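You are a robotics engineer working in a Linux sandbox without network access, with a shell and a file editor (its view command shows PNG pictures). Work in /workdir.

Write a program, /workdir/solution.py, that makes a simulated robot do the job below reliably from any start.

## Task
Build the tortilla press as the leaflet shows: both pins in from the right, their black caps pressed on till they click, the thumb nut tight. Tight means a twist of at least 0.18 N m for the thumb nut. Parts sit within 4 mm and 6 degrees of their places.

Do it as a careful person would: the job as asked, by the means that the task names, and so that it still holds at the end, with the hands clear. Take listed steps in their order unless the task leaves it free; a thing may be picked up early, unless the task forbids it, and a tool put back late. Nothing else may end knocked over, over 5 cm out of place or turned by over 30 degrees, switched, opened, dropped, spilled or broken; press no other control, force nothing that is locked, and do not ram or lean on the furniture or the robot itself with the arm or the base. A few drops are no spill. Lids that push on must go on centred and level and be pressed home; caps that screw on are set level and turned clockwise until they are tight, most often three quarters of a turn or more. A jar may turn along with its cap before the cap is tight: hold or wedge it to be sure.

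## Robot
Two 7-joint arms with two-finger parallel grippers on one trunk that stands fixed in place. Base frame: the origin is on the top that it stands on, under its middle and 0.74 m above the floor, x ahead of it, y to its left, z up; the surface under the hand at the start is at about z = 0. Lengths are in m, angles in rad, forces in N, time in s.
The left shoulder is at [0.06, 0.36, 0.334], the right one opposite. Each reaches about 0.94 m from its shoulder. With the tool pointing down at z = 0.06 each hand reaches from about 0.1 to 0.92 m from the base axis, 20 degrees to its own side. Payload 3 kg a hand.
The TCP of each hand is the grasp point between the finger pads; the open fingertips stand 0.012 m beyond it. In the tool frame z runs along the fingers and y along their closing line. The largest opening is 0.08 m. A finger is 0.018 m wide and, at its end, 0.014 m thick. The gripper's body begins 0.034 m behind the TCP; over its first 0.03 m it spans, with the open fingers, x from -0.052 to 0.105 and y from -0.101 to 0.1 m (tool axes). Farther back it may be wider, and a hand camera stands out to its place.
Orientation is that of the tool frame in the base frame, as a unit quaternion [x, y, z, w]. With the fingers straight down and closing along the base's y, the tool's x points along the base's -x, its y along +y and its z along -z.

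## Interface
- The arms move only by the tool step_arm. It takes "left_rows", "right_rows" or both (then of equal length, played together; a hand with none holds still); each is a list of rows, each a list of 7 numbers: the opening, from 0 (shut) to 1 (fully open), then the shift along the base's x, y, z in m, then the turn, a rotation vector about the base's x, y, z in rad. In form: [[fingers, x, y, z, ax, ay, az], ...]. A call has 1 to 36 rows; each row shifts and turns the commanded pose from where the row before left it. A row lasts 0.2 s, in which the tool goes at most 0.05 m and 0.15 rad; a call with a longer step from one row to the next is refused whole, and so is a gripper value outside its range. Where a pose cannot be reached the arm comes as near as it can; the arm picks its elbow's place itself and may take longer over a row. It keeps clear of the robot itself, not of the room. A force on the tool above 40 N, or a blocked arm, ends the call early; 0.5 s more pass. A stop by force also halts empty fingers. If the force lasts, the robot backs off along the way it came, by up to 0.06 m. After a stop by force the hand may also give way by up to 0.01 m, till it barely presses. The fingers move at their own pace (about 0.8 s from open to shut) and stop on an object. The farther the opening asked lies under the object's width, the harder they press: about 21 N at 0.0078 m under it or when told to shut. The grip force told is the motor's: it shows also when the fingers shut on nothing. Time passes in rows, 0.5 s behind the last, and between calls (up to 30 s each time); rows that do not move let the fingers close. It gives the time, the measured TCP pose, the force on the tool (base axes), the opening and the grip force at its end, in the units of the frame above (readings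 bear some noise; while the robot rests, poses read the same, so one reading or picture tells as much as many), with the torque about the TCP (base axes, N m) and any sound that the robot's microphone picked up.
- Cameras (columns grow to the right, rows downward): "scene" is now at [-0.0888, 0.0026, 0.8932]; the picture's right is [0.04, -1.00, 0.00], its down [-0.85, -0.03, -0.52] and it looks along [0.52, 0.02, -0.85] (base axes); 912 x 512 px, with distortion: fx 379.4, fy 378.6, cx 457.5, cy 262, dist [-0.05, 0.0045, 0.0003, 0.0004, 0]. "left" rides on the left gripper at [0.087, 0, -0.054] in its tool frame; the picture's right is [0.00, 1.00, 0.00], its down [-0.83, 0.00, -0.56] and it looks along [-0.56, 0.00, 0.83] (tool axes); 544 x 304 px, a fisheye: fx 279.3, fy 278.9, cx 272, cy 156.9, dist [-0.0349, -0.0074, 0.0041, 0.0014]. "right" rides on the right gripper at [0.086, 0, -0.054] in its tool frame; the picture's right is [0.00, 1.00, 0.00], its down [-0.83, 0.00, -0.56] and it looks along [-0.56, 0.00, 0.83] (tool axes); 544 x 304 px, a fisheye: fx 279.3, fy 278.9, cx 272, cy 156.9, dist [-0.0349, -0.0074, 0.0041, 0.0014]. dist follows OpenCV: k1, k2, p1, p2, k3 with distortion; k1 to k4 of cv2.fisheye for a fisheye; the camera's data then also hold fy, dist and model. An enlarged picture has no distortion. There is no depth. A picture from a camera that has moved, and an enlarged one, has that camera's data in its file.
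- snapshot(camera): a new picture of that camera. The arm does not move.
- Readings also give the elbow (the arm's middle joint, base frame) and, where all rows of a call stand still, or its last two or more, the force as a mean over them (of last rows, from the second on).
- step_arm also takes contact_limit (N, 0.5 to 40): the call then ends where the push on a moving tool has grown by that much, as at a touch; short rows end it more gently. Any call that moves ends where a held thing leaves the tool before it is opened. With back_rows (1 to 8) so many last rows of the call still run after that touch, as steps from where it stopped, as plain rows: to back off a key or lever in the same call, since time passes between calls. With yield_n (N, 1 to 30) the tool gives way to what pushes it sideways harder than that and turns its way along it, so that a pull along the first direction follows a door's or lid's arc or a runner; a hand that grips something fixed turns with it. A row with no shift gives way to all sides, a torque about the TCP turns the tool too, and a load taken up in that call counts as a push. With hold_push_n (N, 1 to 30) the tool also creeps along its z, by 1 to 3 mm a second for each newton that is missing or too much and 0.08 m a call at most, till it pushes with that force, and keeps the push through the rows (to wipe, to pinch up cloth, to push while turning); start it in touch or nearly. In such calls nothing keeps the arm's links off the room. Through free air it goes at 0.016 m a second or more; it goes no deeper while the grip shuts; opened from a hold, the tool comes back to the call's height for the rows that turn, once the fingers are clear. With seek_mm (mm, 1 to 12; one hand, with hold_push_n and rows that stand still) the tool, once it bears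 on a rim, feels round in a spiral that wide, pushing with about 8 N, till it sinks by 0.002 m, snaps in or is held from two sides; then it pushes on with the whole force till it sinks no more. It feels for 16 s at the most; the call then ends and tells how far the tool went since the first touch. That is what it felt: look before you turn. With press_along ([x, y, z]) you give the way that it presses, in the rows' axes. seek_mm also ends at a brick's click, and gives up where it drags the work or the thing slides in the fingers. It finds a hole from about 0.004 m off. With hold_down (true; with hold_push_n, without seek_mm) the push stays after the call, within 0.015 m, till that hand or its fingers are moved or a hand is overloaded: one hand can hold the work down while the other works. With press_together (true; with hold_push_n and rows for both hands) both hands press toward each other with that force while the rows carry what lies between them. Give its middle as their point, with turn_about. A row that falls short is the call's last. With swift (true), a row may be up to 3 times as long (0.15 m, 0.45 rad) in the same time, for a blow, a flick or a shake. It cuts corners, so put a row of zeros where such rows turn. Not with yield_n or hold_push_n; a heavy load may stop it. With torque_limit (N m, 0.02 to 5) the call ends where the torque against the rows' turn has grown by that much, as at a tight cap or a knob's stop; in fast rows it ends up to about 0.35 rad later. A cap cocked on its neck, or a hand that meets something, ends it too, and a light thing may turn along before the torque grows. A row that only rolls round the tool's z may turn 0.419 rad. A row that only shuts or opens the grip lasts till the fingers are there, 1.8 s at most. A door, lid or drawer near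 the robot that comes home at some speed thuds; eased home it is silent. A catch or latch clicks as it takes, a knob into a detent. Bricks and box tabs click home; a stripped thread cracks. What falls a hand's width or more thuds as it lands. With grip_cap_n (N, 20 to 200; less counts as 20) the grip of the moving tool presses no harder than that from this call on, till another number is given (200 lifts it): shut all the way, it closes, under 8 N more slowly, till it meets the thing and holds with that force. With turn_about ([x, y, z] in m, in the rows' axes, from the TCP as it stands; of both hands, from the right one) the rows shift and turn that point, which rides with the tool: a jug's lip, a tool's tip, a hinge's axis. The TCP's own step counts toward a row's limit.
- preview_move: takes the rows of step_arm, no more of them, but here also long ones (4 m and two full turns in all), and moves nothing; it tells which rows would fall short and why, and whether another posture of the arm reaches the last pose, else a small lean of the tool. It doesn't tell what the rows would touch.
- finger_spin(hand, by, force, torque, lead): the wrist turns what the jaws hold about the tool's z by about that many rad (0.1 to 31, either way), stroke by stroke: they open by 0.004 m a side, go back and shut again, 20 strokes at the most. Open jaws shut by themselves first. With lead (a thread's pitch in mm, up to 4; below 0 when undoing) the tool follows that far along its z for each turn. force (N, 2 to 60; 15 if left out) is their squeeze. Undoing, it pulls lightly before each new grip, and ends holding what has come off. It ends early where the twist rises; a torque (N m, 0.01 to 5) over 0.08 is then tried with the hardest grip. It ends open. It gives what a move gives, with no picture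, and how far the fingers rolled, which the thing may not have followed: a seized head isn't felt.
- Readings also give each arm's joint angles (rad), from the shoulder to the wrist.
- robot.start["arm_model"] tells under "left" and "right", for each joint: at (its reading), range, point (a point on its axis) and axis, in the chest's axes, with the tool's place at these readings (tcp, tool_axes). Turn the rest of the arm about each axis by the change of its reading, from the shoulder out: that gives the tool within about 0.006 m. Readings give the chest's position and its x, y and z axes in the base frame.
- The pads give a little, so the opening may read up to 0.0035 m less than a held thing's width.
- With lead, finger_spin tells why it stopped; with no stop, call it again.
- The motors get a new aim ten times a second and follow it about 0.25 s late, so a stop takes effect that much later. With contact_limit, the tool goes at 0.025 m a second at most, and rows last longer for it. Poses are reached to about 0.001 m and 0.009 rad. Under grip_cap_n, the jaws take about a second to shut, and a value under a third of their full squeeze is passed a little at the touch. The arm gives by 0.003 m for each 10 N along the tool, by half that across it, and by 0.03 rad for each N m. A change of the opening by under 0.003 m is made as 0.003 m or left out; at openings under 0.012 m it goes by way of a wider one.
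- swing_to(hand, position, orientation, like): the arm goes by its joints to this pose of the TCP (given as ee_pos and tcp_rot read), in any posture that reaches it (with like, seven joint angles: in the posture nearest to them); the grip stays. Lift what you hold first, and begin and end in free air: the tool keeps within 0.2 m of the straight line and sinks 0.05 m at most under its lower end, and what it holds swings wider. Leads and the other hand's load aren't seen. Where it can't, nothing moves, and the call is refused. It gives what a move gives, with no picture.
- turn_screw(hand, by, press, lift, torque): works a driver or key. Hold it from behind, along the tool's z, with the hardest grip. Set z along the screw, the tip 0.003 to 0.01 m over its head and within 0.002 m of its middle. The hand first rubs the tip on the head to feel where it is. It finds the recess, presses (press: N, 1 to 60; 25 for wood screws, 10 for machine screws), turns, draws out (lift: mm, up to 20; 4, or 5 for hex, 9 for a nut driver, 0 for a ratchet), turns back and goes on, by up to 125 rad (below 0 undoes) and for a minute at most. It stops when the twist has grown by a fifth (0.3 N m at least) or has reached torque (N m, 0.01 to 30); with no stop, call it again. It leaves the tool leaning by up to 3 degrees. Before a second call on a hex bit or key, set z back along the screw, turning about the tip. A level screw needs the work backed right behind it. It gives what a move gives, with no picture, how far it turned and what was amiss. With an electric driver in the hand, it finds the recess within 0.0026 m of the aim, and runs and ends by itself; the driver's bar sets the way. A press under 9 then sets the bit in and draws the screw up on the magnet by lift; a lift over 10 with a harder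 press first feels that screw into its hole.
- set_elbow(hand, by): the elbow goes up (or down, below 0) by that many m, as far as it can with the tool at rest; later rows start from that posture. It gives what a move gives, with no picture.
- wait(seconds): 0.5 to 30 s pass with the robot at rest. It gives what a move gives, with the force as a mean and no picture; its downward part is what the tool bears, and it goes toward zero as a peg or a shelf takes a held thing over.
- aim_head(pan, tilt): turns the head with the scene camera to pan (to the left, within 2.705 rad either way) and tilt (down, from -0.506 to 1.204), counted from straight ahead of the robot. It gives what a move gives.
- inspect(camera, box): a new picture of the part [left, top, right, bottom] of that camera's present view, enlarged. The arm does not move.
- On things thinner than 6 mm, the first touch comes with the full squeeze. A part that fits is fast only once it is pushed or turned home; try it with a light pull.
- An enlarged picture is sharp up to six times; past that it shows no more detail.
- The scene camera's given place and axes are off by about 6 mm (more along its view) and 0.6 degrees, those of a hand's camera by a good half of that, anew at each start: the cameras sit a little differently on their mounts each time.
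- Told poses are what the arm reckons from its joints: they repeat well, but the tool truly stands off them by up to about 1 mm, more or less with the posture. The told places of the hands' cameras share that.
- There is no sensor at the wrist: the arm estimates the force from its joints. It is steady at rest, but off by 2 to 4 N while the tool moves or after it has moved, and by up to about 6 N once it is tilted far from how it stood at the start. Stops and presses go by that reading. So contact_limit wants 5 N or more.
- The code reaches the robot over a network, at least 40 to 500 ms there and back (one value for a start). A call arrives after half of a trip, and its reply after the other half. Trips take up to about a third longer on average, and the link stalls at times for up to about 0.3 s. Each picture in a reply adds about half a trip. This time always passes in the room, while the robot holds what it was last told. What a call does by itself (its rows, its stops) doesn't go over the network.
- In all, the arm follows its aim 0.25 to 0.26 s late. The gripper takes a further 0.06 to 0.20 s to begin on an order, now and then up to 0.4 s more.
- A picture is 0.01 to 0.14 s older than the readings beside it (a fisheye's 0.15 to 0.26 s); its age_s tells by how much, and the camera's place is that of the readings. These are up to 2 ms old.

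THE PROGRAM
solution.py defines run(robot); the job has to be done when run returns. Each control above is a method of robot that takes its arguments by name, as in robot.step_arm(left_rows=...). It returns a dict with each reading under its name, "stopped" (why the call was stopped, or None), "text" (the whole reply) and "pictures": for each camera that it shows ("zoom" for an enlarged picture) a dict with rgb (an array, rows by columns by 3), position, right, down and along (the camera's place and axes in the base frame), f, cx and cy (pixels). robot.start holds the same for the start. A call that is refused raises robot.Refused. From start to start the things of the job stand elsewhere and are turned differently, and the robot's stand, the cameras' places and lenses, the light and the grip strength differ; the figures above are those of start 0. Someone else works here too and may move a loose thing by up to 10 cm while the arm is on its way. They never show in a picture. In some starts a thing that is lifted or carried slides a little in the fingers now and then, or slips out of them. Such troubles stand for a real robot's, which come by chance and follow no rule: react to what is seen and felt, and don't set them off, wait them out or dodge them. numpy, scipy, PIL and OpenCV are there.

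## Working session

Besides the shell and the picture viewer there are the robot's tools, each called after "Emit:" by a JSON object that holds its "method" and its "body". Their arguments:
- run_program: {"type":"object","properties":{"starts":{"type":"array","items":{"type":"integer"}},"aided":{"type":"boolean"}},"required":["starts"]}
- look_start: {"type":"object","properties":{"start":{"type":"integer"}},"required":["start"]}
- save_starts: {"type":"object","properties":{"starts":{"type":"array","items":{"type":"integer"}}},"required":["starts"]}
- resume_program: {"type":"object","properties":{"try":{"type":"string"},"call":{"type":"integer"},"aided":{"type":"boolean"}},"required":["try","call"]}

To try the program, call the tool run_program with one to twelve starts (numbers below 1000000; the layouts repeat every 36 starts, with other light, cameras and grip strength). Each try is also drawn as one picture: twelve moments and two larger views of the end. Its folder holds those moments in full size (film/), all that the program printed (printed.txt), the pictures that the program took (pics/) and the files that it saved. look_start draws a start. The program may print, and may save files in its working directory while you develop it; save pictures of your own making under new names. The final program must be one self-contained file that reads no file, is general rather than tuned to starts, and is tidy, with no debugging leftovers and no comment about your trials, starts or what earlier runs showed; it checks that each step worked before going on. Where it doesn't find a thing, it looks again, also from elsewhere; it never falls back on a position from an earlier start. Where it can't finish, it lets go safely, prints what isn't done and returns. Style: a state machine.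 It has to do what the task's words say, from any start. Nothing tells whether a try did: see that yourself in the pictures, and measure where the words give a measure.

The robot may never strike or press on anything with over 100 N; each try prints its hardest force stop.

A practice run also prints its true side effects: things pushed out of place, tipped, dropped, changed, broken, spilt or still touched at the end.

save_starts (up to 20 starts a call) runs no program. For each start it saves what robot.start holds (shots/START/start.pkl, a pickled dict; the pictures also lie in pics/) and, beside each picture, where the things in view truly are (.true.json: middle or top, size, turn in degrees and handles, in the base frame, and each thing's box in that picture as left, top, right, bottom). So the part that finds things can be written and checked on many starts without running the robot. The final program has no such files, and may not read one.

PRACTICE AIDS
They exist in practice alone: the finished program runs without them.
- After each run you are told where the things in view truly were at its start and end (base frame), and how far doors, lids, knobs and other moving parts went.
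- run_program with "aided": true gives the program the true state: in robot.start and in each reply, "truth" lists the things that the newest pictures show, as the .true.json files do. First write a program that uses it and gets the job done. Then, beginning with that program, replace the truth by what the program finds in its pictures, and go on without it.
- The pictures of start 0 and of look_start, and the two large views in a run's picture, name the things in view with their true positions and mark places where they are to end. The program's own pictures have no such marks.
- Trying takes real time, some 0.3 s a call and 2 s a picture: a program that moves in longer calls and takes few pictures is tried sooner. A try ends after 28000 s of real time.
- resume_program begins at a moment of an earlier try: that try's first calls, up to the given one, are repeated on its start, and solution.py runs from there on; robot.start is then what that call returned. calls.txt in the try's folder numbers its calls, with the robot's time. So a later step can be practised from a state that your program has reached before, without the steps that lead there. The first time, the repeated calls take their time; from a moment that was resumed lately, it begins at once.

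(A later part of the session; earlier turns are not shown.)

```bash
cd /workdir; cat src/85_sight.py src/35_world.py src/30_fit.py
```

```text
# ---------------------------------------------------------------- close looks

def around(points, margin):
    return np.concatenate([points + margin * side * axis for side in (-1, 1) for axis in (X, Y, Z)])


def confirm(thing, views, screen, reaches, tolerance=0.6 * MM):
    """Fit a thing within what is believed of it; gives how well the views then bear it out."""
    fit([Match(view, thing) for view in views], [thing], screen, np.array(reaches) * MM)
    edges, colour, _ = support(thing, views, screen, tolerance)
    thing.score = edges * min(1, 0.5 + colour)
    return thing.score


def right_way_round(cap, view):
    """How plainly the view shows a cap's mouth and groove where its pose has them; below 0 if at the other end."""
    eye = unit(apply(inverse(cap.pose), view.eye))

    def brightness(radii, angles, heights):
        points = np.stack(np.broadcast_arrays(radii * np.cos(angles), radii * np.sin(angles), heights), -1)
        return np.log(view.colours(view.project(apply(cap.pose, points * MM)), 1).mean(-1))

    side = brightness(9, np.arctan2(eye[1], eye[0]) + np.linspace(-1, 1, 15)[:, None], np.linspace(-6, 6, 121))
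    dips = np.median(np.minimum(side[:, :-16], side[:, 16:]) - side[:, 8:-8], 0)
    middle, rim = np.median(brightness(np.array([[2], [6]]), np.arange(0, 6, 0.25), 9 * np.sign(eye[2])), 1)
    return np.tanh(5 * (dips[-40:].max() - dips[:40].max() + (0.2 - rim + middle) * eye[2]))


def resight(world, thing, views):
    """Bring a loose thing's pose up to date from close views; tells whether it's still about there."""
    kind, screen, wide = thing.kind, world.solids(thing), [5, 4, 3, 2, 1.5, 1]

    def fitted(guess, reaches):
        free, reach = Thing(kind, guess), reaches[0] * MM
        free.believe(0.6 * reach, np.minimum(15 * DEG, 1.2 * reach / kind.spans), guess[:3, :3])
        confirm(free, views, screen, reaches)
        rest = Thing(kind, world.at_rest(free, 3 * MM, thing))
        if rest.pose is free.pose:
            return [free]
        rest.believe((3 * MM, 3 * MM, 0.2 * MM), (0.05 * DEG, 0.05 * DEG, 5 * DEG))
        rest.score = confirm(rest, views, screen, reaches[-4:]) + (0.12 if kind in PINS else 0.05)
        return [free, rest]

    def merit(option):
        if kind is CAP:
            return option.score + 0.2 * right_way_round(option, views[-1])
        if kind in PINS:
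            return (option.score + support(option, views, screen, MM)[0]) / 2 + head_bonus(option, views, screen)
        turned_over = kind is LEVER and kind.misfit(option.pose, thing.pose)[1] > 45 * DEG
        return option.score + head_bonus(option, views, screen) - 0.2 * turned_over

    guesses = [thing.pose] + [thing.pose @ alike for alike in kind.lookalikes if kind.radius < 0.04 or kind is LEVER]
    level = [world.at_rest(Thing(kind, guess), 12 * MM, thing) for guess in guesses]
    guesses += [pose for pose, guess in zip(level, guesses) if kind.misfit(pose, guess)[1] > 3 * DEG]
    if kind in PINS:
        guesses += [shifted(thing.pose, unit(np.cross(Z, thing.pose[:3, 2])) * aside * MM) for aside in (-9, -4, 4, 9)]
    fits = fitted(thing.pose, [1.5, 1, 0.7]) + [option for guess in guesses for option in fitted(guess, wide)]
    best = max(fits, key=merit)
    if kind in RODS and merit(best) < 0.8:
        others = [option for guess in in_line_with(best, views, screen) for option in fitted(guess, wide[2:])]
        best = max([best, *others], key=lambda option: merit(option) + 0.04 * (option is best))
    score = merit(best) if kind in PINS else best.score
    if score > PLAIN:
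        thing.pose, thing.score = kind.matched(best.pose, thing.pose), score
    return score > PLAIN


def contact(arm):
    """The points of a pad, in the tool's frame, that bear on the load."""
    pad = apply(arm.pose, PAD + Y * (arm.width / 2 - 1.5 * MM))
    return PAD[arm.load.thing.solids.distances(pad).min(0) < 0.5 * MM]


def girth(thing, view):
    """The length of a thing's outline in the view."""
    return cv2.arcLength(cv2.convexHull(np.clip(view.project(thing.corners), 0, view.size).astype(np.float32)), True)


def sight_load(arm, view):
    """Bring up to date how the load sits in the fingers; tells whether the view shows it there.
    It is taken to have stayed put, or else to have pitched and slid down, and only then to have slid otherwise."""
    (thing, grasp, down), tool = arm.load, arm.pose
    screen, pivot = arm.cell.world.solids(thing), np.r_[contact(arm), [PAD_MIDDLE * Z]].mean(0)
    pitch = max(4 * MM / thing.kind.radius, 2.5 * DEG)
    pitches = np.arange(-int(35 * DEG / pitch), 35 * DEG / pitch) * pitch

    def fitted(guess, way, along, across):
        axes = tool[:3, :3] @ turn_onto(Z, way)
        guess.believe(np.array([across, 0.3, along]) * MM, np.array([0.4, 1.5 * along, 0.6]) * DEG, axes)
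        confirm(guess, [view], screen, [3, 2, 1.5, 1, 0.7, 0.5][2 * (along < 1):])
        shrinkage = min(girth(guess, view) / girth(thing, view), 1) ** 0.5
        slid, turned = np.linalg.norm(step_between(guess.pose, thing.pose).reshape(2, 3), axis=1)
        return guess.score * shrinkage - min(15 * slid, 0.06) - 0.17 * turned - 0.02 * (along + across), guess

    def likeliest(shifts):
        slips = [Thing(thing.kind, tool @ frame(pivot, turn(Y * pitch)) @ frame(shift * MM - pivot) @ grasp)
                 for shift in shifts for pitch in pitches]
        slips.sort(key=lambda slip: promise(slip, [view], screen) * girth(slip, view) ** 0.5)
        return [Thing(thing.kind, thing.pose), *slips[-4:]]

    fits = [fitted(Thing(thing.kind, thing.pose), Z, 0.25, 0.25)]
    if fits[0][1].score < 0.85:
        for way in np.unique(unit(np.array([down, -tool[2, :3]]) * (1, 0, 1)).round(1), axis=0):
            fits += [fitted(guess, unit(way), 2, 0.2) for guess in likeliest(np.arange(-6, 31, 3)[:, None] * way)]
    if max(guess.score for _, guess in fits) < 0.8:
        fits += [fitted(guess, Z, 2, 2) for guess in likeliest(np.mgrid[-9:10:3, 0:1, -6:10:3].reshape(3, -1).T)]
    best = max(fits, key=lambda pair: pair[0])[1]
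    if best.score > FAINT:
        thing.pose, thing.score = best.pose, best.score
        arm.hold(thing)
    return best.score > FAINT


def witness(cell):
    """A picture of the whole press by the scene camera."""
    corners = apply(cell.world.base.pose, patch((0, 0), (0.15, 0.13), (0, 0.14)))
    return cell.look(cell.head, np.eye(4), corners, Estimate(shift=0.6 * MM, rotation=LOCKED))


def register(world, views, head, arm=None):
    """Set the press, with all that is built into it, where a hand's views and the scene camera's show it;
    gives how well they do. The load of the arm, if one is given, is fitted along with it."""
    base = world.base
    base.move_to(BASE.resting(Z, base.position * (1, 1, 0), np.arctan2(*base.pose[1::-1, 0])))
    base.believe(np.array([2, 2, 0.5]) * MM, np.array([0.05, 0.05, 0.6]) * DEG)
    matches = [Match(view, thing) for thing in world.press for view in (*views, head)]
    loads = [arm.load.thing] if arm else []
    for load in loads:
        load.believe(np.array([0.7, 0.2, 0.3]) * MM, np.array([0.2, 0.3, 0.3]) * DEG, arm.pose[:3, :3])
    fit(matches + [Match(view, load) for load in loads for view in (views[-1], head)], [base, head.stance, *loads],
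        world.solids(*world.press, *loads), np.array([4, 3, 2, 1.5, 1, 0.7]) * MM)
    for load in loads:
        arm.hold(load)
    shares = np.array([edges_found(thing, view, world.solids(thing), 0.8 * MM) for view, thing in matches])
    return (shares[:, 0].sum() + 6) / (shares[:, 1].sum() + 10)


class Thing(Estimate):
    """Something on the table."""

    def __init__(self, kind, pose):
        super().__init__(pose, kind.shape)
        self.kind, self.fitted, self.score = kind, False, 0.0

    @property
    def corners(self):
        return apply(self.pose, self.kind.corners)


class World:
    """The room's fixed obstacles, the things on the table, and the places where a thing was looked for in vain."""

    def __init__(self):
        self.room, self.things, self.misses = Solids(), [], []

    def solids(self, *ignored):
        return Solids.join([thing.solids for thing in self.things if thing not in ignored])

    def obstacles(self, *ignored):
        return Solids.join([self.room, self.solids(*ignored)])

    def screen(self):
        """What may hide a place from a camera."""
        return Solids.join([self.solids(), *(stand.solids.grown(6 * MM) for stand in self.all(LEAFLET))])

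    def distrust(self, thing):
        """A demerit for a thing at a place where it was missed before, or at a socket that is made for others."""
        sockets = [seat[:2, 3] for kind in (SHORT_POST, DOWEL) if not self.seats(thing.kind) for seat in self.seats(kind)]
        return 0.12 * (sum(np.linalg.norm(miss - thing.position) < 10 * MM for miss in self.misses)
                       + sum(np.linalg.norm(socket - thing.position[:2]) < 8 * MM for socket in sockets))

    @property
    def base(self):
        return self.all(BASE)[0]

    @property
    def press(self):
        return [self.base, *self.base.riders]

    def all(self, kind):
        return [thing for thing in self.things if thing.kind is kind]

    def levels_under(self, points, *ignored):
        """For each point the height of the level surface that is nearest under it."""
        solids = self.solids(*ignored)
        tops = (solids.poses[:, 2, 3] + solids.halves[:, 2])[:, None]
        under = (np.abs(solids.local(points)[..., :2]) < solids.halves[:, None, :2]).all(2)
        return (tops * (under & (solids.poses[:, 2:3, 2] > 0.99) & (tops < points[:, 2] + 3 * MM))).max(0, initial=0)

    def level_under(self, thing, *ignored):
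        foot = thing.corners[thing.corners[:, 2] < thing.corners[:, 2].min() + 2 * MM].mean(0)
        return self.levels_under(foot[None], thing, *ignored)[0]

    def seats(self, kind):
        return [board.pose @ seat for board in self.things for seat in board.kind.seats.get(kind, ())]

    def at_rest(self, thing, doubt, *ignored):
        """The thing's pose set level on its surface or in its seat, if it's within `doubt` of that."""
        kind, pose = thing.kind, thing.pose
        seats = [seat[2, 3] for seat in self.seats(kind) if np.linalg.norm(seat[:3, 3] - thing.position) < 8 * MM]
        up = pose[2, :3]
        face = unit(up * (1, 1, 0)) if kind.turned and abs(up[2]) < 0.5 else np.round(up)
        height = seats[0] if seats else self.level_under(thing, *ignored) - (kind.corners @ face).min()
        if kind in PINS and not seats and abs(up[2]) < 0.5:
            rod, doubt = Rod(kind, X), 2.5 * doubt
            ground = self.levels_under(apply(pose, rod.stations[:, None] * Z), thing, *ignored)
            (height,), (slope,) = rod.lying(ground[None])
            face = unit(face + slope * Z)
        if angle_between(face, up) < doubt / max(kind.radius, 20 * MM) and abs(pose[2, 3] - height) < doubt:
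            return frame((*pose[:2, 3], height), turn_onto(pose[:3, :3] @ face, Z) @ pose[:3, :3])
        return pose


# ---------------------------------------------------------------- fitting models to pictures

class Estimate:
    """A pose that a fit may adjust, with what was believed about it beforehand."""

    def __init__(self, pose=None, shape=None, shift=1.0, rotation=1.0):
        self.pose = np.eye(4) if pose is None else pose
        self.shape, self.riders = shape, []
        self.believe(shift, rotation)

    def believe(self, shift, rotation, axes=np.eye(3)):
        """Take the present pose as known within these spreads along and about the axes."""
        scaled = np.kron(np.eye(2), axes) / np.r_[np.broadcast_to(shift, 3), np.broadcast_to(rotation, 3)]
        self.prior, self.info = self.pose, scaled @ scaled.T
        return self

    def move_to(self, pose):
        """Give it a new pose, and take along what rides on it."""
        for rider in self.riders:
            rider.pose = pose @ inverse(self.pose) @ rider.pose
        self.pose = pose

    @property
    def position(self):
        return self.pose[:3, 3]

    @property
    def solids(self):
        return self.shape.solids.moved(self.pose)


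def told_pose(picture):
    axes = np.array([picture['right'], picture['down'], picture['along']]).T
    return frame(picture['position'], Rotation.from_matrix(axes).as_matrix())


class View:
    """An enlarged picture. `mount` corrects the camera's seat, `stance` the arm's reckoning;
    `white` is the camera's tone of the press base, `screen` the solids of the robot that may hide things."""

    def __init__(self, picture, camera, carrier, stance):
        self.rgb = picture['rgb']
        self.told = frame((carrier @ camera.seat)[:3, 3], told_pose(picture)[:3, :3])
        self.f, self.centre = picture['f'], np.array([picture['cx'], picture['cy']]) - 0.5
        self.size = np.array(self.rgb.shape[1::-1])
        self.mount, self.white, self.stance, self.screen = camera.mount, camera.white, stance, Solids()

    @property
    def pose(self):
        seated = self.told @ self.mount.pose
        return frame(seated[:3, 3] + self.stance.position, self.stance.pose[:3, :3] @ seated[:3, :3])

    @property
    def eye(self):
        return self.pose[:3, 3]

    def project(self, points):
        pose = self.pose
        local = (points - pose[:3, 3]) @ pose[:3, :3]
        return self.f * local[..., :2] / np.maximum(local[..., 2:], 1e-3) + self.centre

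    def contains(self, pixels, margin=2):
        return ((pixels > margin) & (pixels < self.size - 1 - margin)).all(-1)

    def rays(self, pixels):
        local = np.c_[(pixels - self.centre) / self.f, np.ones(len(pixels))]
        return unit(local @ self.pose[:3, :3].T)

    def on_level(self, pixels, height):
        rays = self.rays(pixels)
        return self.eye + rays * ((height - self.eye[2]) / np.minimum(rays[:, 2:], -1e-3))

    def scale(self, point):
        """Pixels per metre at that point."""
        pose = self.pose
        return self.f / max((point - pose[:3, 3]) @ pose[:3, 2], 0.02)

    def colours(self, pixels, blur):
        """The picture at these pixels (a 2-D array of them), smoothed and lifted off black."""
        low = np.clip(pixels.min((0, 1)) - 3 * blur, 0, self.size - 2).astype(int)
        high = np.clip(pixels.max((0, 1)) + 3 * blur + 2, low + 2, self.size).astype(int)
        patch = self.rgb[low[1]:high[1], low[0]:high[0]].astype(np.float32)
        patch = cv2.GaussianBlur(patch, (4 * blur + 1,) * 2, blur)
        return cv2.remap(patch, (pixels - low).astype(np.float32), None, cv2.INTER_LINEAR,
                         borderMode=cv2.BORDER_REPLICATE) + BLACK_LEVEL


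NEAREST = 30 * MM
Trace = namedtuple('Trace', 'points normals outer')


def trace(view, body, screen):
    """The edges of a body that the view shows: points in the body's frame, their
    normals in the picture, and which of them lie on the silhouette."""
    eye = view.eye
    local, tangents, outward = body.shape.outline(apply(inverse(body.pose), eye))
    points = apply(body.pose, local)
    pixels = view.project(points)
    keep = np.flatnonzero(view.contains(pixels, 3) & (np.linalg.norm(points - eye, axis=1) > NEAREST))
    hiding = Solids.join([body.solids.grown(-0.15 * MM), screen])
    keep = keep[~hiding.hide(points[keep] + 0.4 * MM * unit(eye - points[keep]), eye)]
    points, pixels, axes = points[keep], pixels[keep], body.pose[:3, :3].T
    along = unit(view.project(points + 0.1 * MM * tangents[keep] @ axes) - pixels)
    normals = along[:, ::-1] * (1, -1)
    side = ((view.project(points + 0.1 * MM * outward[keep] @ axes) - pixels) * normals).sum(1)
    normals[side < 0] *= -1
    return Trace(local[keep], normals, outward[keep].any(1))


def find_edges(view, pixels, normals, reach):
    """Search along each normal for the likeliest edge: its offset in pixels and its strength (0 to 1)."""
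    pitch = 1 if reach <= 14 else 2
    n = int(np.ceil(reach / pitch)) + 2
    offsets = np.arange(-n, n + 1) * pitch
    line = pixels[:, None] + offsets[None, :, None] * normals[:, None]
    aside = 2 * pitch * normals[:, None, ::-1] * (1, -1)
    profile = view.colours(np.concatenate([line - aside, line, line + aside]), pitch)
    profile = profile.reshape(3, len(pixels), -1, 3).sum(0) / 3
    change = (profile[:, 2:] - profile[:, :-2]) / profile.mean(1)[:, None] @ TONES
    slope = np.sqrt(np.einsum('ijk,ijk->ij', change, change))
    before, here, after = slope[:, :-2], slope[:, 1:-1], slope[:, 2:]
    strength = here ** 2 / (here ** 2 + EDGE_CONTRAST ** 2) * ((here >= before) & (here > after))
    merit = strength * here ** 0.25 * np.exp(-0.5 * (offsets[2:-2] / (0.6 * reach)) ** 2)
    best = np.arange(len(pixels)), merit.argmax(1)
    bend = np.minimum(before[best] - 2 * here[best] + after[best], -1e-9)
    fraction = np.clip(0.5 * (before[best] - after[best]) / bend, -0.5, 0.5)
    return offsets[2:-2][best[1]] + pitch * fraction, strength[best]


TONES = np.array([[0.3, 0.5, 0.2], [1.5, -1.5, 0], [0, 1.5, -1.5]], np.float32).T
BLACK_LEVEL = 12
EDGE_CONTRAST = 0.06
EDGE_SPREAD = 0.5
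EDGE_COUNT = 20
MODEL_SPREAD = 0.15 * MM
BEVEL = 0.2 * MM
PLAY = 0.5 * MM
Match = namedtuple('Match', 'view body')


def fit(matches, free, screen, reaches, steps=2):
    """Adjust the `free` estimates until the bodies' edges lie on those in the views.

    `reaches` are the shrinking search distances in metres. Some errors are shared by all edges of
    a body: its outline may be a little larger or smaller, and a rider has some play."""
    slots = {id(e): slice(6 * i, 6 * i + 6) for i, e in enumerate(free)}
    bodies = list({id(m.body): m.body for m in matches}.values())
    for stage, reach in enumerate(reaches):
        if stage % 2 == 0:
            traces = [trace(view, body, Solids.join([screen, view.screen] + [b.solids for b in bodies if b is not body]))
                      for view, body in matches]
        for _ in range(steps):
            hessian, gradient = np.zeros((6 * len(free),) * 2), np.zeros(6 * len(free))
            for estimate in free:
                slot = slots[id(estimate)]
                hessian[slot, slot] += estimate.info
                gradient[slot] += estimate.info @ step_between(estimate.pose, estimate.prior)
            for (view, body), edges in zip(matches, traces):
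                if len(edges.points) < 4:
                    continue
                camera = view.pose
                axes, eye = camera[:3, :3], camera[:3, 3]
                points = apply(body.pose, edges.points)
                local = (points - eye) @ axes
                flat = local[:, :2] / local[:, 2:]
                scale = view.f / np.median(local[:, 2])
                span = np.clip(reach * scale, 2.0, 60.0)
                offset, strength = find_edges(view, view.f * flat + view.centre, edges.normals, span)
                weight = strength / (1 + (offset / max(0.3 * span, 0.8)) ** 2) ** 2
                weight *= min(1, EDGE_COUNT / max(weight.sum(), 1)) / max(EDGE_SPREAD, 0.08 * span, MODEL_SPREAD * scale) ** 2
                pull = view.f / local[:, 2:] * np.c_[edges.normals, -(edges.normals * flat).sum(1)]
                world = pull @ axes.T
                rows = np.zeros((len(points), len(gradient)))
                for mover in free:
                    if body is mover or body in mover.riders:
                        rows[:, slots[id(mover)]] = np.c_[world, cross(points - mover.position, world)]
                if id(view.stance) in slots:
                    rows[:, slots[id(view.stance)]] = -np.c_[world, cross(points - eye, world)]
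                if id(view.mount) in slots:
                    rows[:, slots[id(view.mount)]] = -np.c_[pull, cross(local, pull)]
                play = PLAY * any(body in mover.riders for mover in free)
                shared = scale * np.c_[play * edges.normals, BEVEL * edges.outer]
                weighted = rows.T * weight
                weighted -= weighted @ shared @ np.linalg.solve(np.eye(3) + shared.T * weight @ shared, shared.T * weight)
                hessian += weighted @ rows
                gradient += weighted @ offset
            change = np.linalg.solve(hessian, gradient)
            for estimate in free:
                estimate.move_to(nudged(estimate.pose, change[slots[id(estimate)]]))
```

```bash
cd /workdir; cat src/20_parts.py; cat dev/t81.py; cat dev/t83.py
```

```text
# ---------------------------------------------------------------- the kit

HALF_TURNS = [spin(axis, np.pi) for axis in (X, Y, Z)]
STEEPEST = 36 * DEG


class Kind:
    """What is known of one sort of thing.

    `tone` is its colour against that of the press base, `rests` the own directions that may
    point up, `twins` the turns that leave it the same (a `turned` thing may also spin round its z),
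    `lookalikes` those that nearly do, and `holds` the faces by which the fingers may take it."""

    def __init__(self, name, shape, tone, rests=(Z,), turned=False, twins=(), lookalikes=(), holds=(),
                 step=None):
        self.name, self.shape, self.tone, self.rests, self.turned = name, shape, tone, rests, turned
        self.twins, self.lookalikes, self.holds = [np.eye(4), *twins], lookalikes, holds
        self.seats = {}
        self.corners = np.concatenate(shape.hulls)
        self.radius = np.linalg.norm(self.corners, axis=1).max()
        self.step = step or np.clip(0.055 * self.radius + 2 * MM, 2.5 * MM, 10 * MM)
        self.axis = np.eye(3)[np.ptp(self.corners, axis=0).argmax()]
        self.spans = np.array([np.linalg.norm(np.cross(self.corners, axis), axis=1).max() for axis in (X, Y, Z)])

    def resting(self, up, position, yaw):
        """The pose in which the thing rests on a level surface at that position."""
        rotation = turn(Z * yaw) @ turn_onto(up, Z)
        return frame(position - Z * (self.corners @ up).min(), rotation)

    @cached_property
    def leans(self):
        """Own directions that may point up while the thing leans on something."""
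        rests = np.array([twin[:3, :3] @ up for twin in [np.eye(4), *self.lookalikes] for up in self.rests])
        ups = np.array([turn(Z * roll * DEG) @ turn(Y * pitch * DEG) @ Z
                        for pitch in range(0, 181, 2) for roll in range(0, 1 if self.turned else 360, 3)])
        slopes = np.arccos(np.clip(ups @ rests.T, -1, 1)).min(1)
        chosen = list(self.rests)
        for up in ups[np.argsort(slopes, kind='stable')[:(slopes < STEEPEST).sum()]]:
            alike = np.concatenate([np.array(chosen) @ twin[:3, :3] for twin in self.twins])
            if np.abs((alike - up) @ self.corners.T).max(1).min() > 2 * self.step:
                chosen.append(up)
        return chosen[len(self.rests):]

    @cached_property
    def symmetries(self):
        spins = [spin(Z, angle * DEG) for angle in range(0, 360 if self.turned else 1, 15)]
        return np.array([twin @ each for twin in self.twins for each in spins])

    def levelled(self, pose):
        """The same pose, but with the y of a turned thing level."""
        across = np.cross(Z, pose[:3, 2])
        if not self.turned or np.linalg.norm(across) < 1e-3:
            return pose
        return frame(pose[:3, 3], np.array([np.cross(unit(across), pose[:3, 2]), unit(across), pose[:3, 2]]).T)

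    def matched(self, pose, near):
        """Of the poses in which the thing is the same as in this one, that which is nearest to another."""
        options = [pose @ twin for twin in self.twins]
        if self.turned:
            options = [frame(o[:3, 3], turn_onto(near[:3, 2], o[:3, 2]) @ near[:3, :3]) for o in options]
        return min(options, key=lambda option: np.linalg.norm(step_between(option, near)[3:]))

    def misfit(self, pose, wanted):
        """How far such a thing is from where it is wanted: distance and angle."""
        step = step_between(pose, self.matched(wanted, pose))
        return np.linalg.norm(step[:3]), np.linalg.norm(step[3:])


class Hold:
    """A pair of faces, `width` apart along the axis, with their middle and half size.
    The pads are best set at `aim`, and may be as far as `slide` from it. Given in mm.
    A `spare` hold is for when the others cannot be got at."""

    def __init__(self, axis, width, middle, half, aim=None, slide=0 * Z, spare=False):
        self.axis, self.width, self.slide, self.spare = axis, width * MM, slide * MM, spare
        self.middle, self.half = np.array(middle) * MM, np.maximum(half, 0.6) * MM
        self.aim = self.middle if aim is None else np.array(aim) * MM

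    def covers(self, points):
        return (np.abs(points - self.middle) <= self.half).all(1)


def base_shape():
    shape = Shape(4).box((-125, 125), (-85, 85), (0, 32))
    shape.spacing = 1
    for side in (-1, 1):
        shape.square_hole(np.array([102.3, 68 * side, 32]), 17).square_hole(np.array([-98, 23.5 * side, 32]), 17)
    return shape


def post_board_shape():
    shape = Shape(6).box((-165, 165), (-130, 130), (0, 6)).box((60, 100), (-115, 115), (6, 26))
    return shape.square_hole(np.array([80, -90, 26]), 18.8).square_hole(np.array([80, -30, 26]), 18.8)


def pin_board_shape():
    shape = Shape(6).box((-165, 165), (-140, 140), (0, 6)).box((-135, -105), (-115, -25), (6, 18))
    for x, y in ((130, 70), (130, -60), (75, 0), (75, -60)):
        shape.box((x - 8, x + 8), (y - 3, y + 3), (6, 18), drawn=False)
        for side in (-1, 1):
            shape.box((x + 4.6 * side, x + 8 * side), (y - 3, y + 3), (18, 23), drawn=False)
    return shape.hole(np.array([-120, -45, 18]), Z, 11).hole(np.array([-120, -95, 18]), Z, 11)


def leaflet_shape():
    shape = Shape(10).box((-191, 0), (-210.5, 210.5), (0, 2))
    shape.include(Shape(10).box((-3, 0), (-210.5, 210.5), (0, 296)), (-2, 0, 5), turn(-30 * DEG * Y))
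    for side in (-1, 1):
        shape.box((-185, -70), (136 * side, 144 * side), (2, 110), drawn=False)
        shape.box((-170, -120), (136 * side, 144 * side), (110, 200), drawn=False)
    return shape


def post_shape(depth, height, hole_height):
    shape = Shape(1.6).box((-13, 13), (-depth / 2, depth / 2), (-height / 2, height / 2))
    shape.box((-8, 8), (-8, 8), (-height / 2 - 18, -height / 2))
    for side in (-1, 1):
        shape.hole(np.array([0, side * depth / 2, hole_height - height / 2]), Y * side, 8.9)
    return shape


def tenon_holds(height):
    return [Hold(axis, 16, (0, 0, -height / 2 - 9), (8, 8, 9) * (1 - axis), (0, 0, -height / 2 - 14), 3 * Z, True)
            for axis in (X, Y)]


def plate_shape():
    shape = Shape(3).box((-90, 63.4), (-75, 75), (-10, 10)).box((63.4, 90), (-55, 55), (-10, 10))
    shape.box((-31.3, -1.3), (-70, 70), (10, 32))
    for side in (-1, 1):
        shape.hole(np.array([-16.3, 38 * side, 32]), Z, 10.6).hole(np.array([78, 55 * side, 0]), Y * side, 8.9)
    return shape


def pin_shape(length):
    tip, head = -length / 2, length / 2 - 12
    return Shape(1.6).lathe([(2, tip - 0.7), (4, tip + 2.3), (4, head), (9, head), (9, head + 11), (8, head + 12)])


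def block_shape():
    shape = Shape(2).box((-14, 14), (-55, 55), (-7, 7))
    for side, face in itertools.product((-1, 1), repeat=2):
        shape.hole(np.array([0, 38 * side, 7 * face]), Z * face, 11)
    return shape


def lever_shape():
    shape = Shape(4).box((-116.8, 116.8), (-11, 11), (-11, 11))
    shape.spacing = 1.5
    shape.lathe([(3.8, 11), (3.8, 51.3), (2.8, 52.3)], (102.7, 0))
    return shape.hole(np.array([-104.1, 11, 0]), Y, 8.9).hole(np.array([-104.1, -11, 0]), -Y, 8.9)


def tube_shape(profile, bore):
    """A tube whose ends are alike; the profile is that of its upper end."""
    shape = Shape(1.3).lathe([(radius, -height) for radius, height in profile[::-1]] + profile)
    return shape.hole(Z * profile[-1][1], Z, bore).hole(-Z * profile[-1][1], -Z, bore)


LIGHT_WOOD, SHADED_WOOD = (0, 0, -0.2), (0, -0.02, -0.45)
DARK_WOOD, RED_WOOD = (0.12, 0.06, -0.83), (0.24, -0.02, -0.6)
GREY, PAPER, STEEL = (-0.21, 0.3, -0.28), (-0.15, 0.24, -0.05), (-0.16, 0.26, -0.2)
BLACK, RED, BRASS = (-0.16, 0.3, -0.98), (0.75, 0.2, -0.8), (0.09, -0.65, -0.7)
CENTRE = (0, 0, 0)
QUARTER_TURN = [spin(Z, np.pi / 2)]
BASE = Kind('base', base_shape(), None, step=4 * MM)
POST_BOARD = Kind('post board', post_board_shape(), GREY, lookalikes=HALF_TURNS[2:])
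PIN_BOARD = Kind('pin board', pin_board_shape(), GREY, lookalikes=HALF_TURNS[2:])
LEAFLET = Kind('leaflet', leaflet_shape(), PAPER, step=6 * MM)
TALL_POST = Kind('tall post', post_shape(22, 82, 68), DARK_WOOD, (Z, X, Y), False, HALF_TURNS[2:], QUARTER_TURN,
                 [Hold(X, 26, CENTRE, (0, 11, 41), (0, 0, 24), 12 * Z),
                  Hold(Y, 22, CENTRE, (13, 0, 41), (0, 0, 24), 12 * Z),
                  Hold(X, 26, CENTRE, (0, 11, 41), (0, 0, -15), 18 * Z, True),
                  Hold(Y, 22, CENTRE, (13, 0, 41), (0, 0, -15), 18 * Z, True), *tenon_holds(82)])
SHORT_POST = Kind('short post', post_shape(24, 28, 10), DARK_WOOD, (Z, X, Y, -Z), False, HALF_TURNS[2:], QUARTER_TURN,
                  [Hold(X, 26, CENTRE, (0, 12, 14), slide=5 * Z), Hold(Y, 24, CENTRE, (13, 0, 14), slide=5 * Z),
                   Hold(Z, 46, (0, 0, -9), (7, 7, 0)), *tenon_holds(28)])
PLATE = Kind('plate', plate_shape(), RED_WOOD, step=6 * MM,
             holds=[Hold(X, 30, (-16.3, 0, 21), (0, 70, 11), (-16.3, 0, 26)),
                    Hold(X, 30, (-16.3, 0, 21), (0, 70, 11), (-16.3, 0, 23), 36 * Y, True)])
LONG_PIN = Kind('long pin', pin_shape(186), STEEL, (X,), True, (), HALF_TURNS[:1],
                [Hold(Y, 8, CENTRE, (0, 0, 80), (0, 0, 15), 24 * Z), Hold(Y, 8, CENTRE, (0, 0, 90), slide=68 * Z, spare=True)])
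SHORT_PIN = Kind('short pin', pin_shape(96), STEEL, (X,), True, (), HALF_TURNS[:1],
                 [Hold(Y, 8, CENTRE, (0, 0, 35), (0, 0, 12), 10 * Z),
                  Hold(Y, 8, CENTRE, (0, 0, 45), (0, 0, -22), 20 * Z, True), Hold(Y, 18, (0, 0, 42), (0, 0, 5), spare=True)])
CAP = Kind('cap', Shape(1).lathe([(8, -9), (9, -8), (9, 7), (7, 9)]).hole(-9 * Z, -Z, 10), BLACK,
           (Z, X, -Z), True, (), HALF_TURNS[:1], [Hold(Y, 18, CENTRE, (0, 0, 7), slide=3 * Z), Hold(Z, 18, CENTRE, (5, 5, 0))])
DOWEL = Kind('dowel', Shape(1).lathe([(3.8, -18), (5, -16.5), (5, 16.5), (3.8, 18)]), SHADED_WOOD, (Z, X), True,
             HALF_TURNS[:1], (), [Hold(Y, 10, CENTRE, (0, 0, 16.5), (0, 0, 9), 4 * Z), Hold(Z, 36, CENTRE, (3, 3, 0))])
BLOCK = Kind('block', block_shape(), DARK_WOOD, (Z, X), False, HALF_TURNS, (),
             [Hold(X, 28, CENTRE, (0, 55, 7), slide=48 * Y), Hold(Z, 14, CENTRE, (14, 55, 0), slide=48 * Y, spare=True)])
LEVER = Kind('lever', lever_shape(), LIGHT_WOOD, (Z,), False, (),
             [end @ spin(X, roll * np.pi / 2) for roll in range(4) for end in (np.eye(4), HALF_TURNS[2])][1:],
             [Hold(Y, 22, CENTRE, (116, 0, 11), (10, 0, 0), 60 * X),
              Hold(Z, 22, CENTRE, (90, 11, 0), (10, 0, 0), 60 * X, True),
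              Hold(X, 7.6, (102.7, 0, 32), (0, 0, 19), slide=6 * Z, spare=True)], 6 * MM)
GRIP = Kind('red grip', tube_shape([(13, 14), (12, 15)], 9.3), RED, (Z, X), True, HALF_TURNS[:1], (),
            [Hold(Y, 26, CENTRE, (0, 0, 15), (0, 0, 2), 7 * Z), Hold(Z, 30, CENTRE, (9, 9, 0))])
NUT = Kind('thumb nut', tube_shape([(13.8, 6)], 8.7), BRASS, (Z, X), True, (), (),
           [Hold(Y, 27.6, CENTRE, (3, 0, 6)), Hold(Z, 12, CENTRE, (12, 12, 0), spare=True)])
PINS = LONG_PIN, SHORT_PIN
RODS = *PINS, LEVER, BLOCK
HEADS = {LONG_PIN: 80.5 * MM, SHORT_PIN: 35.5 * MM, LEVER: 13 * MM}
PEGGED = TALL_POST, SHORT_POST, DOWEL, BLOCK


def placed(x, y, z, rotation=None):
    return frame(np.array([x, y, z]) * MM, rotation)


HEAD_LEFT = turn(-np.pi / 2 * X)
POST_BOARD.seats = {kind: [placed(80, y, z) for y in (90, 30, -30, -90)] for kind, z in ((TALL_POST, 67), (SHORT_POST, 40))}
PIN_BOARD.seats = {LONG_PIN: [placed(130, 4, 22, HEAD_LEFT)], SHORT_PIN: [placed(75, -28, 22, HEAD_LEFT)],
                   DOWEL: [placed(-120, y, 24) for y in (-45, -95)]}

Step = namedtuple('Step', 'name kind seat way run short anchor')


def step(name, kind, seat, way, run, short=0, anchor=None):
    """One part of the leaflet: its seat on the base, and the way and length (mm) of its going in.
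    The fingers let go of it `short` of its seat. `anchor` names the part that it goes into or onto."""
    return Step(name, kind, seat, way, run * MM, short * MM, anchor)


STEPS = [
    step('left tall post', TALL_POST, placed(-98, 23.5, 73), -Z, 18),
    step('right tall post', TALL_POST, placed(-98, -23.5, 73), -Z, 18),
    step('left short post', SHORT_POST, placed(102.3, 68, 46), -Z, 18),
    step('right short post', SHORT_POST, placed(102.3, -68, 46), -Z, 18),
    step('plate', PLATE, placed(24.3, 0, 42), -Z, 28, 3.5),
    step('long pin', LONG_PIN, placed(102.3, -1, 42, HEAD_LEFT), -Y, 174, 90, 'left short post'),
    step('cap of the long pin', CAP, placed(102.3, -91, 42, HEAD_LEFT.T), Y, 13, 0, 'long pin'),
    step('left dowel', DOWEL, placed(8, 38, 74), -Z, 18, 0, 'plate'),
    step('right dowel', DOWEL, placed(8, -38, 74), -Z, 18, 0, 'plate'),
    step('pressure block', BLOCK, placed(8, 0, 81), -Z, 18, 0, 'plate'),
    step('lever', LEVER, placed(6.1, 0, 99), -Z, 26),
    step('short pin', SHORT_PIN, placed(-98, -1.5, 99.5, HEAD_LEFT), -Y, 84, 37, 'left tall post'),
    step('cap of the short pin', CAP, placed(-98, -46.5, 99.5, HEAD_LEFT.T), Y, 13, 0, 'short pin'),
    step('red grip', GRIP, placed(108.8, 0, 125), -Z, 41, 34, 'lever'),
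    step('thumb nut', NUT, placed(108.8, 0, 146), -Z, 11, 8.5, 'red grip'),
]
STEPS_BY_NAME = {step.name: step for step in STEPS}
from harness import *
import harness, dv, inspect, sol
src=inspect.getsource(sol.sight_load).replace('< LIKELY','< 0.8').replace('def sight_load','def sl2'); exec(src,vars(sol))
n=0; ims=[]; names=[]
for f in sorted(glob.glob('/workdir/runs/045*/fits/*_load.pkl'))+sorted(glob.glob('/workdir/runs/042_start2[3-6]*/fits/*_load.pkl')):
    arm,view=load(f); t=arm.load.thing; b=arm.load.grasp
    sol.sight_load(arm,view); s1,g1,p1=t.score,arm.load.grasp,t.pose
    if s1>0.8 or s1<0.6: continue
    arm,view=load(f); t=arm.load.thing; t0=time.time(); sol.sl2(arm,view); n+=1
    d=step_between(g1,arm.load.grasp)
    if np.linalg.norm(d[:3])>0.5*MM or np.linalg.norm(d[3:])>DEG:
        print(f[14:],t.kind.name,'%.2f -> %.2f'%(s1,t.score),show(d),'%.1fs'%(time.time()-t0),flush=True)
        ims+=[overlay(view,[Thing(t.kind,p1)],Solids()),overlay(view,[t],Solids())]; names+=[f[18:36],'new']
print(n); dv.sheet(ims[:24],'/workdir/v/a.png',6,300,names)
from harness import *
import harness, dv, sol
wrap(); harness.ROBOT=type('R',(),{'n':0})
sol.Search.find=sol.Search.find
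def test(run,n,ck,kind,spot):
    world,views,low,high,kinds,k=load(f'/workdir/runs/{run}/fits/{n:04}_find.pkl'); world.things[k:]=[]
    CFG['keep']=0
    print(find_near(world,kind,views,np.array(spot),0.05)); t=world.things[-1]
    print([np.round(support(t,[v],world.solids(t),MM),2) for v in choose_views(views,t,Solids())])
    job,_=load(glob.glob(f'/workdir/runs/{run}/ck/{ck:04}_search*')[0]); job.part.pose=t.pose
    p=sol.plan_move(job.cell,job.part,job.goal()); 
    if p: print(p.grasp.width, p.grasp.tool.round(3), p.site.pose.round(3))
os.chdir('/tmp')
test('045_start74',333,304,LONG_PIN,(0.585,0.176))
test('045_start76',397,391,LEVER,(0.486,0.024))
```

```bash
cd /workdir; cat src/60_motion.py
```

```text
# ---------------------------------------------------------------- cameras and arms

FULL_OPENING = 0.08
ROW_DIGITS = 4
ROOMY = 30 * MM
PALE_WOOD = 0.16, -0.31, 4.72
SEEDS = np.array([(0, 0.2, 0, 2, 0, 1, 0)] * 2 + [(-0.64 * side, 0.2, 0.8 * side, 2, 0, 1, 0) for side in (1, -1)]
                 + [(0, 0.3, 0, 2.8, 2.6 * side, 0.1, 0) for side in (1, -1)])
Load = namedtuple('Load', 'thing grasp down')


class Trouble(Exception):
    """A step did not work out as meant."""


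class Refusal(Trouble):
    """The robot would not make a move."""


class Camera:
    """One of the robot's cameras, with the estimate of how it truly sits."""

    def __init__(self, name, picture, carrier, shift, rotation):
        self.name, self.fisheye = name, picture.get('model') == 'fisheye'
        self.lens = np.array([[picture['f'], 0, picture['cx']], [0, picture['fy'], picture['cy']], [0, 0, 1]])
        self.dist, self.size = np.array(picture['dist']), np.array(picture['rgb'].shape[1::-1])
        self.seat = inverse(carrier) @ told_pose(picture)
        self.mount = Estimate(shift=(shift, shift, 2 * shift), rotation=rotation)
        self.white = np.array(PALE_WOOD, np.float32)

    def pose(self, carrier):
        return carrier @ self.seat @ self.mount.pose

    def pixels(self, carrier, points):
        local = apply(inverse(self.pose(carrier)), points)
        local[:, 2] = np.maximum(local[:, 2], 0.3 * np.linalg.norm(local, axis=1))
        project = cv2.fisheye.projectPoints if self.fisheye else cv2.projectPoints
        return project(local[:, None], np.zeros(3), np.zeros(3), self.lens, self.dist)[0][:, 0]

    def sees(self, carrier, point, screen):
        pixel = self.pixels(carrier, point[None])[0]
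        inside = (np.abs(pixel - self.size / 2) < self.size / 2 - 8).all()
        return inside and not screen.hide(point[None], self.pose(carrier)[:3, 3])[0]

    def box(self, carrier, points):
        """The part of the picture that holds the points, or that is nearest to them."""
        pixels = np.clip(self.pixels(carrier, points), 0, self.size)
        half = np.maximum(np.ptp(pixels, axis=0) / 2, self.size / 14)
        middle = np.clip((pixels.min(0) + pixels.max(0)) / 2, half, self.size - half)
        return np.r_[middle - half, middle + half].tolist()


class Arm:
    """One arm: its readings, its motions and the planning of free paths."""

    def __init__(self, cell, name):
        self.cell, self.name = cell, name
        start = cell.readings
        chest = frame(start['chest position'], Rotation.from_matrix(np.array(start['chest axes']).T).as_matrix())
        self.model = Kinematics(start['arm_model'][name], chest)
        self.side = np.sign(self.model.points[0, 1])
        self.camera = Camera(name, start['pictures'][name], self.pose, 2.5 * MM, 0.35 * DEG)
        self.aim, self.opening, self.load, self.exits = self.pose, FULL_OPENING, None, []
        self.berth = frame((0.42, 0.36 * self.side, 0.42), turn(np.pi * Y))
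        self.berth_posture = self.postures(self.berth[None], ENVELOPE)[0][0]
        self.parked = self.solids_at(self.berth_posture, self.berth, FULL_OPENING)

    def reading(self, key):
        return np.array(self.cell.readings[f'{self.name}_{key}'])

    @property
    def pose(self):
        return frame(self.reading('ee_pos'), Rotation.from_quat(self.reading('tcp_rot')).as_matrix())

    @property
    def posture(self):
        return self.reading('joint angles')

    @property
    def width(self):
        return float(self.reading('gripper_width'))

    @property
    def empty(self):
        """Whether the fingers have shut on nothing."""
        return self.width < 2.5 * MM

    @property
    def force(self):
        return self.reading('ft_force')

    @property
    def twist(self):
        return self.reading('wrist_torque')[2]

    @property
    def other(self):
        return next(arm for arm in self.cell.arms if arm is not self)

    @property
    def solids(self):
        return self.solids_at(self.posture, self.pose, self.width)

    def solids_at(self, posture, pose, width):
        balls = self.model.balls(posture)[0]
        links = Solids([frame(b) for b in balls], np.repeat(self.model.radii, 3), np.ones(len(balls)))
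        return Solids.join([links, self.model.column, hand_solids(width).moved(pose)])

    # -------- moving

    def command(self, control, **arguments):
        """Call one of the robot's controls; tells why it stopped early, if it did."""
        try:
            self.cell.readings = reply = getattr(self.cell.robot, control)(**arguments)
        except self.cell.robot.Refused as refusal:
            raise Refusal(f'{control} was refused: {refusal}') from None
        self.cell.sounds += str(reply.get('heard', ''))
        for arm in self.cell.arms:
            if arm.load:
                arm.load.thing.pose = arm.pose @ arm.load.grasp
        if reply['stopped']:
            self.other.aim = self.other.pose
        return reply['stopped']

    def move(self, goal, pace=30 * MM, settle=0, **options):
        """Go straight to the goal, by at most `pace` a row; tells why it stopped early, if it did."""
        start, step = self.aim, step_between(self.aim, goal)
        count = int(np.ceil(max(np.linalg.norm(step[:3]) / pace, np.linalg.norm(step[3:]) / 0.12, 1)))
        track = np.round(np.linspace(0, step, count + 1), ROW_DIGITS)
        steps = [*np.diff(track, axis=0), *np.zeros((settle, 6))]
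        for first in range(0, len(steps), 36):
            stopped = self.command('step_arm', **self.rows(steps[first:first + 36]), **options)
            if stopped:
                way = unit(step[:3])
                on_line = frame(start[:3, 3] + way * (step_between(start, self.pose)[:3] @ way), self.pose[:3, :3])
                self.aim = on_line if "on the row's line" in self.cell.readings['text'] else self.pose
                return stopped
        self.aim = nudged(start, track[-1])
        return None

    def rows(self, steps):
        return {f'{self.name}_rows': [[self.opening / FULL_OPENING, *map(float, step)] for step in steps]}

    def feel_in(self, way, push):
        """Feel round for the hole that the load has missed, and push it in."""
        self.command('step_arm', **self.rows(np.zeros((2, 6))), press_along=way.tolist(), hold_push_n=push, seek_mm=4)
        self.aim = self.pose

    def go(self, goal, pace=30 * MM, settle=4):
        """Go straight to the goal through what should be free air."""
        stopped = self.move(goal, pace, settle)
        if stopped or distance(self.pose, goal) > 5 * MM:
            self.aim = self.pose
            raise Trouble(f'the {self.name} hand fell short: {stopped}')

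    def withdraw(self):
        """Go back to free air by the way that was noted on going in."""
        while self.exits:
            self.go(self.exits.pop(0), pace=15 * MM, settle=0 if self.exits else 2)

    def grip(self, opening):
        self.opening = float(np.clip(opening, 0, FULL_OPENING))
        return self.move(self.aim)

    def swing(self, posture, pose):
        stopped = self.command('swing_to', hand=self.name, position=pose[:3, 3].tolist(), like=posture.tolist(),
                               orientation=Rotation.from_matrix(pose[:3, :3]).as_quat().tolist())
        self.aim = self.pose if stopped else pose
        if stopped:
            raise Trouble(f'the {self.name} arm was stopped on its way: {stopped}')

    def travel(self, posture, pose):
        """Take the tool to a pose in a given posture, round whatever is in the way.
        A swing that is refused is cut in two; if a short one is, that posture is shunned."""
        refused, stops = [], self.route(posture, [])
        while stops:
            try:
                self.swing(stops[0], self.model.poses(stops[0])[0] if stops[1:] else pose)
                stops.pop(0)
            except Refusal:
                if np.abs(self.posture - stops[0]).max() > 0.25:
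                    stops.insert(0, (self.posture + stops[0]) / 2)
                elif stops[1:] and len(refused) < 6:
                    refused.append(stops[0])
                    stops = self.route(posture, refused)
                else:
                    raise
        self.command('wait', seconds=0.8)

    def hold(self, thing):
        """Note how the thing sits in the fingers, and which way gravity pulls it there."""
        self.load = Load(thing, inverse(self.pose) @ thing.pose, -self.pose[2, :3])

    # -------- planning

    def obstacles(self, *ignored):
        held = [self.load.thing] if self.load else []
        return Solids.join([self.cell.world.obstacles(*ignored, *held), self.other.solids])

    def link_gaps(self, postures, solids):
        balls = self.model.balls(postures)
        distances = solids.distances(balls.reshape(-1, 3)).min(0).reshape(balls.shape[:2])
        return (distances - self.model.radii).min(1)

    def hand_gaps(self, poses, solids, width, reach=ROOMY):
        """The room left round the hand's body, and round its fingers."""
        solids = Solids.join([solids, self.cell.keep_out])
        fingers = [FINGER.cloud.gaps(poses @ finger, solids, reach) for finger in finger_poses(width)]
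        return HAND.cloud.gaps(poses, solids, reach), np.minimum(*fingers)

    def gaps(self, postures, solids):
        """The room left round the whole arm and its load."""
        poses = self.model.poses(postures)
        gaps = [self.link_gaps(postures, solids), *self.hand_gaps(poses, solids, self.width)]
        if self.load:
            gaps.append(self.load.thing.shape.cloud.gaps(poses @ self.load.grasp, solids, ROOMY))
        return np.min(gaps, 0)

    def strain(self, postures, solids):
        """How awkward postures are; infinite where a link comes too near to something."""
        model = self.model
        slack = np.minimum(postures - model.low, model.high - postures)
        cramped = (np.maximum(0.4 - slack, 0) ** 2).sum(1) * 10
        stretched = np.maximum(0.9 - postures[:, 3], 0) * 3
        gaps = self.link_gaps(postures, solids)
        costs = cramped + stretched + 0.2 * postures[:, 2] ** 2 + np.maximum(1 - gaps / (1.5 * ROOMY), 0) * 2
        return np.where(gaps > 12 * MM, costs + 0.05 * np.abs(postures - self.posture).sum(1), np.inf)

    def postures(self, poses, solids):
        """The least awkward posture for each pose, and its strain."""
        model = self.model
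        reach = poses[:, :3, 3] - 0.2 * poses[:, :3, 2] - model.points[0]
        heading = np.arctan2(reach[:, 1], reach[:, 0])
        count = len(SEEDS) - 2 * (np.linalg.norm(reach[:, :2], axis=1).min() > 0.36)
        seeds = np.tile(SEEDS[:count], (len(poses), 1, 1))
        seeds[..., 0] += heading[:, None] * model.axes[0, 2]
        seeds, goals = seeds.reshape(-1, 7), np.repeat(poses, count, 0)
        seeds[:, 6] = model.middle[6]
        tools = model.poses(seeds)
        twist = Rotation.from_matrix(tools[:, :3, :3].transpose(0, 2, 1) @ goals[:, :3, :3]).as_quat(canonical=True)
        roll = 2 * np.arctan2(twist[:, 2], twist[:, 3])
        roll[1::count] -= 2 * np.pi * np.sign(roll[1::count])
        seeds[:, 6] += np.clip(roll, -2.6, 2.6) * np.sign(model.axes[6] @ model.tool[:3, 2])
        postures, reached = model.solve(goals, seeds, 20)
        costs = np.where(reached, self.strain(postures, solids), np.inf).reshape(-1, count)
        return postures.reshape(-1, count, 7)[np.arange(len(poses)), costs.argmin(1)], costs.min(1)

    def route(self, goal, refused):
        """The postures to swing through on the way to the goal posture, keeping off the refused ones."""
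        solids = self.obstacles()
        ends = np.array([self.posture, goal])

        def passable(pair, gaps):
            track = np.linspace(*pair, 40)
            return (all(np.abs(track - posture).max(1).min() > 0.9 * min(np.abs(ends - posture).max(1).min(), 0.3)
                        for posture in refused) and self.can_swing(*pair, solids, *gaps))

        if passable(ends, self.gaps(ends, solids)):
            return [goal]
        random = self.cell.random
        blend = np.repeat([0, 0.3, 0.5, 0.7, 1], 4)[:, None]
        seeds = ends[0] * (1 - blend) + ends[1] * blend
        poses = self.model.poses(seeds)
        poses[:, 2, 3] += np.tile([0.05, 0.11, 0.2, 0.32], 5)
        nodes = np.concatenate([ends, self.model.solve(poses, seeds)[0]])
        blocked = set()
        for spread in (0.15, 0.3, 0.5, 0.7):
            gaps = self.gaps(nodes, solids)
            lengths = 0.7 + np.abs(nodes[:, None] - nodes[None]).max(2)
            usable = (gaps > 10 * MM) | (np.arange(len(nodes)) < 2)
            lengths[~usable] = lengths[:, ~usable] = np.inf
            for i, j in blocked:
                lengths[i, j] = lengths[j, i] = np.inf
            free = set()
            for _ in range(60):
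                before = dijkstra(lengths, indices=1, return_predecessors=True)[1]
                if before[0] < 0:
                    break
                path = [0]
                while path[-1] != 1:
                    path.append(before[path[-1]])
                for i, j in zip(path, path[1:]):
                    if (i, j) not in free and not passable(nodes[[i, j]], gaps[[i, j]]):
                        blocked.add((i, j))
                        lengths[i, j] = lengths[j, i] = np.inf
                        break
                    free.add((i, j))
                else:
                    return list(nodes[path[1:]])
            more = nodes[random.integers(len(nodes), size=40)] + random.normal(0, spread, (40, 7))
            nodes = np.concatenate([nodes, np.clip(more, self.model.low + 0.2, self.model.high - 0.2)])
        raise Trouble(f'no free way for the {self.name} arm')

    def can_swing(self, start, end, solids, start_gap, end_gap):
        blend = np.linspace(0, 1, 3 + int(np.abs(end - start).max() / 0.025))[:, None]
        postures = start + blend * (end - start)
        track = self.model.poses(postures)[:, :3, 3]
        straight = track[0] + blend * (track[-1] - track[0])
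        if np.linalg.norm(track - straight, axis=1).max() > 0.15 or track[:, 2].min() < straight[:, 2].min() - 0.03:
            return False
        needed = np.full(len(blend), 18 * MM)
        for posture, gap in ((start, start_gap), (end, end_gap)):
            needed = np.minimum(needed, min(gap, 0.8 * gap) - 1.5 * MM + 0.04 * np.abs(postures - posture).max(1))
        return all((self.gaps(postures[k::4], solids) >= needed[k::4]).all() for k in (2, 0, 1, 3) if k < len(blend))

    # -------- looking

    def stand_to_see(self, point, range_, heading=None, slant=25 * DEG, ignored=(), earlier=()):
        """Put the camera at that range from the point, looking at it along the heading (seen from above),
        at the slant from upright and from another side than the earlier views, as nearly as the room allows;
        tells whether there was a way."""
        yaws, slants = (g.ravel() for g in np.meshgrid(np.arange(0, 360, 22.5) * DEG, np.array([5, 20, 35, 50]) * DEG))
        sight = turn(-28 * DEG * Y) @ Z
        poses = np.array([frame(point, turn(Z * yaw) @ turn(Y * (np.pi + 28 * DEG - s)))
                          @ frame(-range_ * sight - self.camera.seat[:3, 3]) for yaw, s in zip(yaws, slants)])
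        eyes = self.camera.pose(poses)[:, :3, 3]
        solids = self.obstacles()
        postures, costs = self.postures(poses, solids)
        costs += 3 * np.abs(slants - slant)
        if heading is not None:
            costs += 4 * (1 - np.cos(yaws - heading))
        for view in earlier:
            costs += 3 * np.exp(-(angle_between(eyes - point, view.eye - point) / (30 * DEG)) ** 2)
        screen = self.obstacles(*ignored)
        target = point + 12 * MM * np.array([X, -X, Y, -Y, Z]) + 5 * MM * Z
        costs += [3 * screen.hide(target, eye).mean() for eye in eyes]
        costs[self.gaps(postures, solids) < 20 * MM] = np.inf
        for best in np.argsort(costs)[:4]:
            if np.isfinite(costs[best]):
                try:
                    self.travel(postures[best], poses[best])
                    return True
                except Trouble as trouble:
                    print('Another viewpoint is tried:', trouble)
        return False

    def park(self):
        if np.abs(step_between(self.pose, self.berth)).max() > 0.02:
            self.travel(self.berth_posture, self.berth)

    def look(self, points, stance=None):
        return self.cell.look(self.camera, self.pose, points, stance)


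class Cell:
    """The robot, its cameras and what it knows of the table."""

    def __init__(self, robot):
        self.robot, self.readings, self.sounds = robot, robot.start, ''
        self.world, self.random, self.shunned, self.searched = World(), np.random.default_rng(0), [], []
        self.head = Camera('scene', robot.start['pictures']['scene'], np.eye(4), 5 * MM, 0.6 * DEG)
        self.arms = self.left, self.right = Arm(self, 'left'), Arm(self, 'right')
        self.keep_out = Solids.join([arm.model.keep_out for arm in self.arms])
        self.head_stance = Estimate(shift=LOCKED, rotation=LOCKED)

    def arms_for(self, point):
        """Both arms, the one on the point's side first."""
        return sorted(self.arms, key=lambda arm: -arm.side * point[1])

    def park(self):
        for arm in sorted(self.arms, key=lambda arm: -arm.pose[2, 3]):
            arm.park()

    def squeeze(self, shift):
        """Shift the right hand by that much, and the left one against it."""
        rows = {}
        for arm, share in ((self.left, -shift), (self.right, shift)):
            rows.update(arm.rows([np.r_[share, 0, 0, 0], np.zeros(6), np.zeros(6)]))
            arm.aim = shifted(arm.aim, share)
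        return self.right.command('step_arm', **rows)

    def look(self, camera, carrier, points, stance=None):
        """An enlarged picture that holds the points."""
        picture = self.robot.inspect(camera=camera.name, box=camera.box(carrier, points))['pictures']['zoom']
        view = View(picture, camera, carrier, stance or Estimate())
        robot = Solids.join([arm.solids for arm in self.arms]).grown(8 * MM * (camera is self.head))
        view.screen = robot.pick(robot.distances(view.eye[None])[:, 0] > 12 * MM)
        return view
```

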